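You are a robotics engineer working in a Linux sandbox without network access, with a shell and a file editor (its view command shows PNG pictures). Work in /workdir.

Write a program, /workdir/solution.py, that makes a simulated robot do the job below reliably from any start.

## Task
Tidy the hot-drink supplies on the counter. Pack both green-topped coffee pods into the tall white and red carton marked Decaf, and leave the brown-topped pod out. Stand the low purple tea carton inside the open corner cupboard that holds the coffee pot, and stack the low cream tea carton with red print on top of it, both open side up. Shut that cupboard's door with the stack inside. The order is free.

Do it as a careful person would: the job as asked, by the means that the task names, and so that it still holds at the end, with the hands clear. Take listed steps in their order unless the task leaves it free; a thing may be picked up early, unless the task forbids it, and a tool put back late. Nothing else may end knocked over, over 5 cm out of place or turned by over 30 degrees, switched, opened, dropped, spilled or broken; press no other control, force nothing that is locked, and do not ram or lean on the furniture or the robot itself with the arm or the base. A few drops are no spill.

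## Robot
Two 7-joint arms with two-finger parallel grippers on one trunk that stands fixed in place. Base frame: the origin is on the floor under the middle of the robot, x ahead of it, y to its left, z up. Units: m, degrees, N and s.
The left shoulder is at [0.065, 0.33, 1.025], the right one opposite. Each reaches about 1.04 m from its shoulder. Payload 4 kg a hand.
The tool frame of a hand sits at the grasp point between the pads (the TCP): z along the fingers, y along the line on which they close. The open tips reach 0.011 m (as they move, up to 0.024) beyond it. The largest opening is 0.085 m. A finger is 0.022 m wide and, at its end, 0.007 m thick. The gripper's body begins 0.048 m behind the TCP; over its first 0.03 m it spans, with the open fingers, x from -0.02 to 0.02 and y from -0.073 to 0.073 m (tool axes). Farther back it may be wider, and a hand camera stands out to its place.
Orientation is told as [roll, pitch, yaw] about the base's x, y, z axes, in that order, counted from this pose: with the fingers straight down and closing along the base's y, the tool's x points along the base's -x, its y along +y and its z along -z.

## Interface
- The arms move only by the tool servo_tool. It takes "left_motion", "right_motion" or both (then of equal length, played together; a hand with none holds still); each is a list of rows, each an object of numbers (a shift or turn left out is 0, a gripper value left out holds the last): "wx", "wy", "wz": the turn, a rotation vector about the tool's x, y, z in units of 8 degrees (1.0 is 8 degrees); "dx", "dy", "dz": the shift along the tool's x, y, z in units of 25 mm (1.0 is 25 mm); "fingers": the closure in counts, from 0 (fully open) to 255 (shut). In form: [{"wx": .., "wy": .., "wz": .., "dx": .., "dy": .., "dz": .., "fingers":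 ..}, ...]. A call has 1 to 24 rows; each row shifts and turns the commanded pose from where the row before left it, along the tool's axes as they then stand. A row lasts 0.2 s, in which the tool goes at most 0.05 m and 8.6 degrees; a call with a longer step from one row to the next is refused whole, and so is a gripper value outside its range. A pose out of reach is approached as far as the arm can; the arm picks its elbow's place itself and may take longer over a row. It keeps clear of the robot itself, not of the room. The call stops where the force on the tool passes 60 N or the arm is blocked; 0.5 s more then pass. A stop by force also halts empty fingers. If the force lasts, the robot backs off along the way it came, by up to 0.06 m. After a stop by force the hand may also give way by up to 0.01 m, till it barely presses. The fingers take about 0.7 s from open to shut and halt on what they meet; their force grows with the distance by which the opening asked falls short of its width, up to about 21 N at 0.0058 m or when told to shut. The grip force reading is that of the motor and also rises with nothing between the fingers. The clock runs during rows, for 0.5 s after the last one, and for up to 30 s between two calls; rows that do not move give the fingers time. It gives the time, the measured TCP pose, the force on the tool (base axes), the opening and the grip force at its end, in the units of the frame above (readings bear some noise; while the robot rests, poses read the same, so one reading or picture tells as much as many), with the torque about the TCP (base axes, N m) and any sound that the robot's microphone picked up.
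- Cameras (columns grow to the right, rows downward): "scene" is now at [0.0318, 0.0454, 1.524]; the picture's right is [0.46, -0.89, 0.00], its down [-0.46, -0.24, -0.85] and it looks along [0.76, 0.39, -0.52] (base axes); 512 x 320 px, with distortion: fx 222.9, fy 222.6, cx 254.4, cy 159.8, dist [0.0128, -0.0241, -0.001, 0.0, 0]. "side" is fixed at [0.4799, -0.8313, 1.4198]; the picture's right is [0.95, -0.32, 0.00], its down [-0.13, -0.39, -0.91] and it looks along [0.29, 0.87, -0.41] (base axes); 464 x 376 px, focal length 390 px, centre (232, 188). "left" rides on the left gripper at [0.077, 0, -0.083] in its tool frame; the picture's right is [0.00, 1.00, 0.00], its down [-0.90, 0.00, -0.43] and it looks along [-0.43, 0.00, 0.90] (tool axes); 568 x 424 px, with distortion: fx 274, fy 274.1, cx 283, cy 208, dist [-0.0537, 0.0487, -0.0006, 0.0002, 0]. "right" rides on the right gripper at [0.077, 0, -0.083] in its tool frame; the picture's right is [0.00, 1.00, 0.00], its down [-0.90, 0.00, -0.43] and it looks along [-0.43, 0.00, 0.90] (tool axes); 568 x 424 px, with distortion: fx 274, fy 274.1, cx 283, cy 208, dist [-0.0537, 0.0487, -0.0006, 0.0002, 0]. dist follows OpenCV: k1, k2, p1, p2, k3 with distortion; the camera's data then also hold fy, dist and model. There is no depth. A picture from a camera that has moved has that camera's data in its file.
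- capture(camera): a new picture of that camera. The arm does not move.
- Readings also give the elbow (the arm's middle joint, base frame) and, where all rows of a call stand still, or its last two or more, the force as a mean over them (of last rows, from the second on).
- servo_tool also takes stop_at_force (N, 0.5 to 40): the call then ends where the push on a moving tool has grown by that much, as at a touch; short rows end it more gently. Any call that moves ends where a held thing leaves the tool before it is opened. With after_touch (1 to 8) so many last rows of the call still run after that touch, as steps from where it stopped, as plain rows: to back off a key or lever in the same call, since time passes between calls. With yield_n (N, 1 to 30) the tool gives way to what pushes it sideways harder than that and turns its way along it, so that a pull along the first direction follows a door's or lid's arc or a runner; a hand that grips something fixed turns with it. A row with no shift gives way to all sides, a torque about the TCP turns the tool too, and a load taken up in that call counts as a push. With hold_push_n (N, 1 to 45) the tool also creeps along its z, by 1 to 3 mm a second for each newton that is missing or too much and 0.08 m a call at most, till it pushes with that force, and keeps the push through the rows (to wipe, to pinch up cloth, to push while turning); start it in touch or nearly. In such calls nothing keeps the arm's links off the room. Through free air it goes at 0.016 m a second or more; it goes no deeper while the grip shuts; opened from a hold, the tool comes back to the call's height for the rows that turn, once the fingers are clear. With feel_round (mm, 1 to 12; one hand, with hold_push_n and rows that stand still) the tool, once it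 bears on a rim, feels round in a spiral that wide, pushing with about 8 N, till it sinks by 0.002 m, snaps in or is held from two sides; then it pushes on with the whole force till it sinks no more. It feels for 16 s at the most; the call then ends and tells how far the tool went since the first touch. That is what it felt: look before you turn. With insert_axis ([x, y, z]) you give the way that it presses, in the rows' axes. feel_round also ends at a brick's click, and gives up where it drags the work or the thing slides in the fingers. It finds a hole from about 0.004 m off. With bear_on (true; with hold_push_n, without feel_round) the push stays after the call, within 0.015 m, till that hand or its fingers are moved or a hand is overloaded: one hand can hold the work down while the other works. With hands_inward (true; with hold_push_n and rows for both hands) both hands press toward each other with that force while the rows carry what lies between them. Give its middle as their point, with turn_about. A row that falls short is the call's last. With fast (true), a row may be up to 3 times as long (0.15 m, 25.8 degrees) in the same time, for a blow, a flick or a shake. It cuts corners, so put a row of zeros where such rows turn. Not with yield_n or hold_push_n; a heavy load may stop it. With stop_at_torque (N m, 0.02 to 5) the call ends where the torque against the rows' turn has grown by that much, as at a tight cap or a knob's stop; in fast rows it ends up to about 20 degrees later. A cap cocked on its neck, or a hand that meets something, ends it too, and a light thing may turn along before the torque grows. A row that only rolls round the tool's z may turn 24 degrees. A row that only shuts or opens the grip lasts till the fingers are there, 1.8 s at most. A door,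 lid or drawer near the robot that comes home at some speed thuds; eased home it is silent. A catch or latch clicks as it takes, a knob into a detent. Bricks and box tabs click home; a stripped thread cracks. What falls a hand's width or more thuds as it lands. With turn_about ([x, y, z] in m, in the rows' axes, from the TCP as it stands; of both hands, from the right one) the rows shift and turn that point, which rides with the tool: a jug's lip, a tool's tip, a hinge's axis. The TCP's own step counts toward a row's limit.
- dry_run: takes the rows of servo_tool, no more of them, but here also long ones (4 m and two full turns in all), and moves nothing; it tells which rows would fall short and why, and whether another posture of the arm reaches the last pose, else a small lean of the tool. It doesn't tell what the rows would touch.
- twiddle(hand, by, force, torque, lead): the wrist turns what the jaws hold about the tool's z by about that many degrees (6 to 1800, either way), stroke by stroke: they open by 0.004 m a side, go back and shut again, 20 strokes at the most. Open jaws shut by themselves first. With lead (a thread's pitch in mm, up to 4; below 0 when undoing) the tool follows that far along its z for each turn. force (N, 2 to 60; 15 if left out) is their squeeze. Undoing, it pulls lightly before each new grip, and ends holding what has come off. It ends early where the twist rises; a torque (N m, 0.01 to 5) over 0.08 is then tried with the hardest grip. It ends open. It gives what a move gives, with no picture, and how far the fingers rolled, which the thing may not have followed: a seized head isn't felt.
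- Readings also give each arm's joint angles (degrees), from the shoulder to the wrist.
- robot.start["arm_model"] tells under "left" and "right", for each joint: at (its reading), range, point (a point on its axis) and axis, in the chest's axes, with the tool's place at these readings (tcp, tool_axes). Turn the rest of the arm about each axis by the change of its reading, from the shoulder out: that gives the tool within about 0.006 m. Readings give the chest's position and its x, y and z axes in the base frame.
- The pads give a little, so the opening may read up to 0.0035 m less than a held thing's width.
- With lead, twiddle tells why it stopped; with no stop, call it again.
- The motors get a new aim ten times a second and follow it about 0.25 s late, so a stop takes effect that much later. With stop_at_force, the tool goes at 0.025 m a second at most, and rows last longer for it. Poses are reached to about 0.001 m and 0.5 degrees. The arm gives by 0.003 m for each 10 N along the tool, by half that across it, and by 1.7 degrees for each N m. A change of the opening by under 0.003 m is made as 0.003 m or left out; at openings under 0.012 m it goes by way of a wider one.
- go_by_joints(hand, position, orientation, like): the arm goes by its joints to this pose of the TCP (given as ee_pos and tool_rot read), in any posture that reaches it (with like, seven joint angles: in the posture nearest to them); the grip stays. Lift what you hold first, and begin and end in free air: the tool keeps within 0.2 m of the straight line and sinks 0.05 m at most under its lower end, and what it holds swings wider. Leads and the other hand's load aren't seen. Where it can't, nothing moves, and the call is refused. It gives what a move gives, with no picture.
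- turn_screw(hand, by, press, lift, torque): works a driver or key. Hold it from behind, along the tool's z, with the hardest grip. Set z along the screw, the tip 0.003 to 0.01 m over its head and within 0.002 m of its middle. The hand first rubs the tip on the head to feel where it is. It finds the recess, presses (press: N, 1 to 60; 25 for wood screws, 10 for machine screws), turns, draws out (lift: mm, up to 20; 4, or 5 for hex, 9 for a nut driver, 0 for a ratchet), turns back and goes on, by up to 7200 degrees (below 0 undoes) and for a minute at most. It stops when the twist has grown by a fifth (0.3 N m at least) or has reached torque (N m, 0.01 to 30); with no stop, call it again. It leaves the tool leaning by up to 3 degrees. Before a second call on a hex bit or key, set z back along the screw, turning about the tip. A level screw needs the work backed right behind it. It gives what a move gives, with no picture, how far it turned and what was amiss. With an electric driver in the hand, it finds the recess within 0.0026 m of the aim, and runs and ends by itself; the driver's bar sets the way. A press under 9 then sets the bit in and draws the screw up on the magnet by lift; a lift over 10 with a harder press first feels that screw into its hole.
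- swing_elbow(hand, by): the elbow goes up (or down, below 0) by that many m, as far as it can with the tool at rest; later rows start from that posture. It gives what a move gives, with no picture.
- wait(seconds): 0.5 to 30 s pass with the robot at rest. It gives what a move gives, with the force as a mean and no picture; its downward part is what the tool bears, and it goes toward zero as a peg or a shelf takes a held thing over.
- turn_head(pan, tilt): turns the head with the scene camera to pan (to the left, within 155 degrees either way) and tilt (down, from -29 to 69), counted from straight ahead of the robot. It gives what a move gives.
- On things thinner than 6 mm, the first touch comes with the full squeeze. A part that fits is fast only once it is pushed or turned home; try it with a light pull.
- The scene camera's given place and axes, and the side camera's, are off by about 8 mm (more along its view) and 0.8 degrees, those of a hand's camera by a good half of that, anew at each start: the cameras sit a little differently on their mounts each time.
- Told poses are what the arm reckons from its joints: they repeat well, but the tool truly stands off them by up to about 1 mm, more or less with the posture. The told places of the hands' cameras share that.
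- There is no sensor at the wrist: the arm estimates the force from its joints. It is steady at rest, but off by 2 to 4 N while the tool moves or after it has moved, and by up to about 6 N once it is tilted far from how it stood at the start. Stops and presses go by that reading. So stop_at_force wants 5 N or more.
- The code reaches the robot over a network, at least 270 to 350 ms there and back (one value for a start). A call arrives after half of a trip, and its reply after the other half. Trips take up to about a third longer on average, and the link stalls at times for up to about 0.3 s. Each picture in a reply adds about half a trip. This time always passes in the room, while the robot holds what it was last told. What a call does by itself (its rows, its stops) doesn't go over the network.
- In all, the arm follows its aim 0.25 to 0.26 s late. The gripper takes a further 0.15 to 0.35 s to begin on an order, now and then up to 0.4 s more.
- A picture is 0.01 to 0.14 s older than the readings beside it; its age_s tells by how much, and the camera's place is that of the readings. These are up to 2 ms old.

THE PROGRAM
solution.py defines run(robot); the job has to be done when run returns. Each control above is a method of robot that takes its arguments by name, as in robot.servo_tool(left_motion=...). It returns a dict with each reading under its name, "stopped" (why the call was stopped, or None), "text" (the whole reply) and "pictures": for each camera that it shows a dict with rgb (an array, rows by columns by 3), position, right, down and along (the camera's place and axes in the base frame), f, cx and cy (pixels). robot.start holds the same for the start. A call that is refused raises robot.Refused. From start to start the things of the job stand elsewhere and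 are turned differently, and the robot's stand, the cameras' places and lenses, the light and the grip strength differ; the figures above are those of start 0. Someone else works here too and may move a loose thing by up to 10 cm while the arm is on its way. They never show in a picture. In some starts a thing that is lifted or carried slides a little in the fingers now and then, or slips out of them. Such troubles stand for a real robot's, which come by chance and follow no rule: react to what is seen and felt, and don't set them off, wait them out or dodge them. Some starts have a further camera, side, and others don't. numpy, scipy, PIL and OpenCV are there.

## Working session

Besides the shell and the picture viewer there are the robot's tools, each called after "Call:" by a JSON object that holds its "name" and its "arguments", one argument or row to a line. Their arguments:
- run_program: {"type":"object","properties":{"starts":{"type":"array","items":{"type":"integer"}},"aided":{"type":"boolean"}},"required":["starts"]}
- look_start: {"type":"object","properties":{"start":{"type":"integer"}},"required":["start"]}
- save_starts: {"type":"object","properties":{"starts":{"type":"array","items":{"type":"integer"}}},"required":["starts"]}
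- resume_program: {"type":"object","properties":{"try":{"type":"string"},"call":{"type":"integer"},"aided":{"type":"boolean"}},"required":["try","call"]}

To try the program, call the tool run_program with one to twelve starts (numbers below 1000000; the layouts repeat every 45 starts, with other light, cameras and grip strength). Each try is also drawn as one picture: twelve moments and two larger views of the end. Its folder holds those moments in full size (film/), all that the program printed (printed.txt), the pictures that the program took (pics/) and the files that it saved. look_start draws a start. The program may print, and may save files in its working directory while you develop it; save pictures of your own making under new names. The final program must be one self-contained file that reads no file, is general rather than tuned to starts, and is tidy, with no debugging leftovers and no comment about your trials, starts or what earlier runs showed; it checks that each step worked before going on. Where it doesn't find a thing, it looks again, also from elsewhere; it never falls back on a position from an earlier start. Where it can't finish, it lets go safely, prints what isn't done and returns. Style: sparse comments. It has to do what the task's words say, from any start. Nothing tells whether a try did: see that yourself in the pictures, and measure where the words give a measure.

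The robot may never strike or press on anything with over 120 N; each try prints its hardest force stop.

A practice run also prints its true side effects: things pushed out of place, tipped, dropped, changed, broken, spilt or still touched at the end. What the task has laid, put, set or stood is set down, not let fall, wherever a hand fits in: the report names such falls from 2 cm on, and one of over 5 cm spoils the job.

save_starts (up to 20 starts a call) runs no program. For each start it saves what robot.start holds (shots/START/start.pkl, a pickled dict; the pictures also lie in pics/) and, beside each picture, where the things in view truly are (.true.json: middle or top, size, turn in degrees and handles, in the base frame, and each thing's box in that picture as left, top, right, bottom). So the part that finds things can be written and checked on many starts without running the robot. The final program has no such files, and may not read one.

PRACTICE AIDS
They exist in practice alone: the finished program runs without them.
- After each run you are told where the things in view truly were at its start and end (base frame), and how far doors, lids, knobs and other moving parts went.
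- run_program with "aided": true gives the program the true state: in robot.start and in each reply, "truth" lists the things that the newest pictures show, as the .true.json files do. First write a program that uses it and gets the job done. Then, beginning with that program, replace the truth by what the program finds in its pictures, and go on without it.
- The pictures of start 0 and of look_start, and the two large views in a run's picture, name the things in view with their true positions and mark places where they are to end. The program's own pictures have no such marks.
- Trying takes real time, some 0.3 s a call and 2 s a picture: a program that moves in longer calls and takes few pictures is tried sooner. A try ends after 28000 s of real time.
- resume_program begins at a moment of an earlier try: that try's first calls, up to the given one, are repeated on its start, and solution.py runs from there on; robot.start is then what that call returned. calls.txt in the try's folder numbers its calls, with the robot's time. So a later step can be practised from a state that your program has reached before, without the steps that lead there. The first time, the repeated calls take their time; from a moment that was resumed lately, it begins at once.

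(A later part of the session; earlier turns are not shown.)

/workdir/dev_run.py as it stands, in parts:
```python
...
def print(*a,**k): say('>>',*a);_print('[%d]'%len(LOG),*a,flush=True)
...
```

View /workdir/runs/039_start198/film.png

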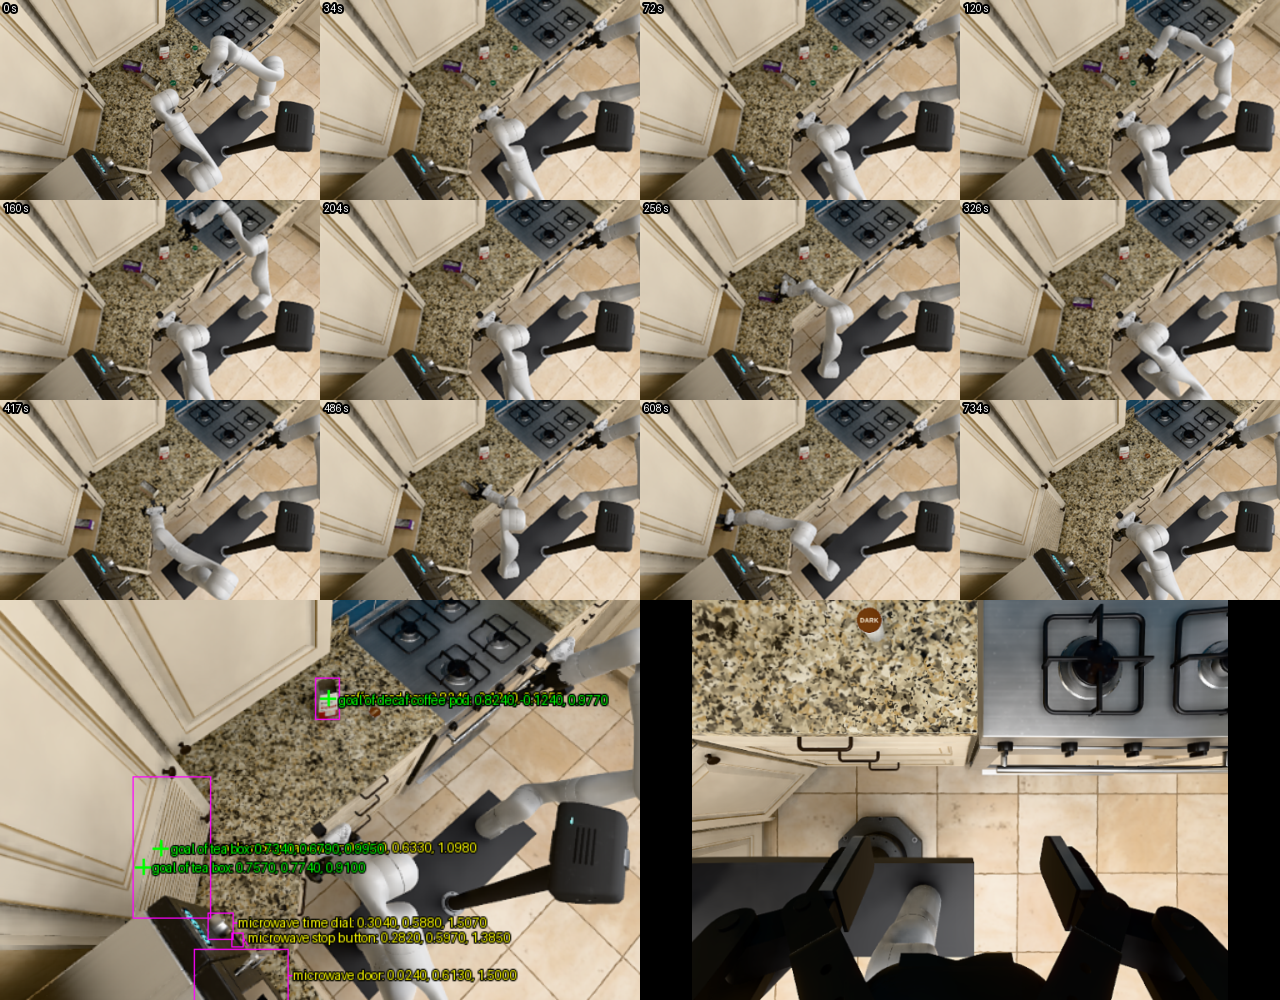

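View /workdir/v/stacks.png

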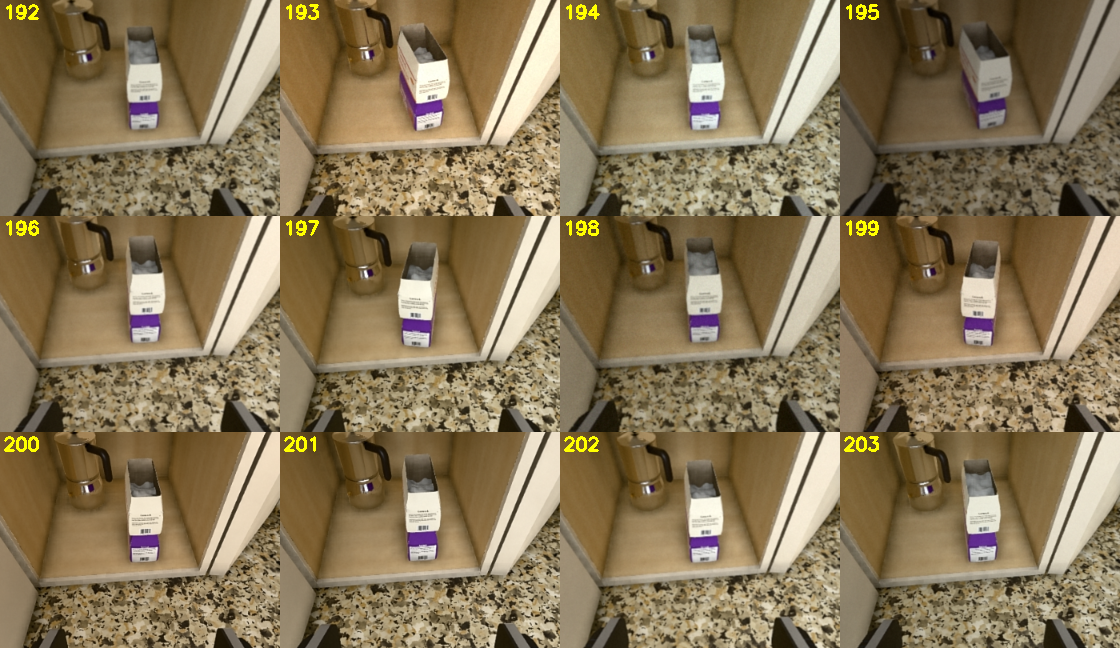

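```bash
cd /workdir; cat src/*.py | diff - solution.py && echo same; wc -l solution.py; python3 -c "import ast;ast.parse(open('solution.py').read());print('ok')"; grep -n -i -E "truth|open\(|pickle|imwrite|\.save\(|start [0-9]|trial|debug" solution.py | head -20
```

```text
same
2056 solution.py
ok
```

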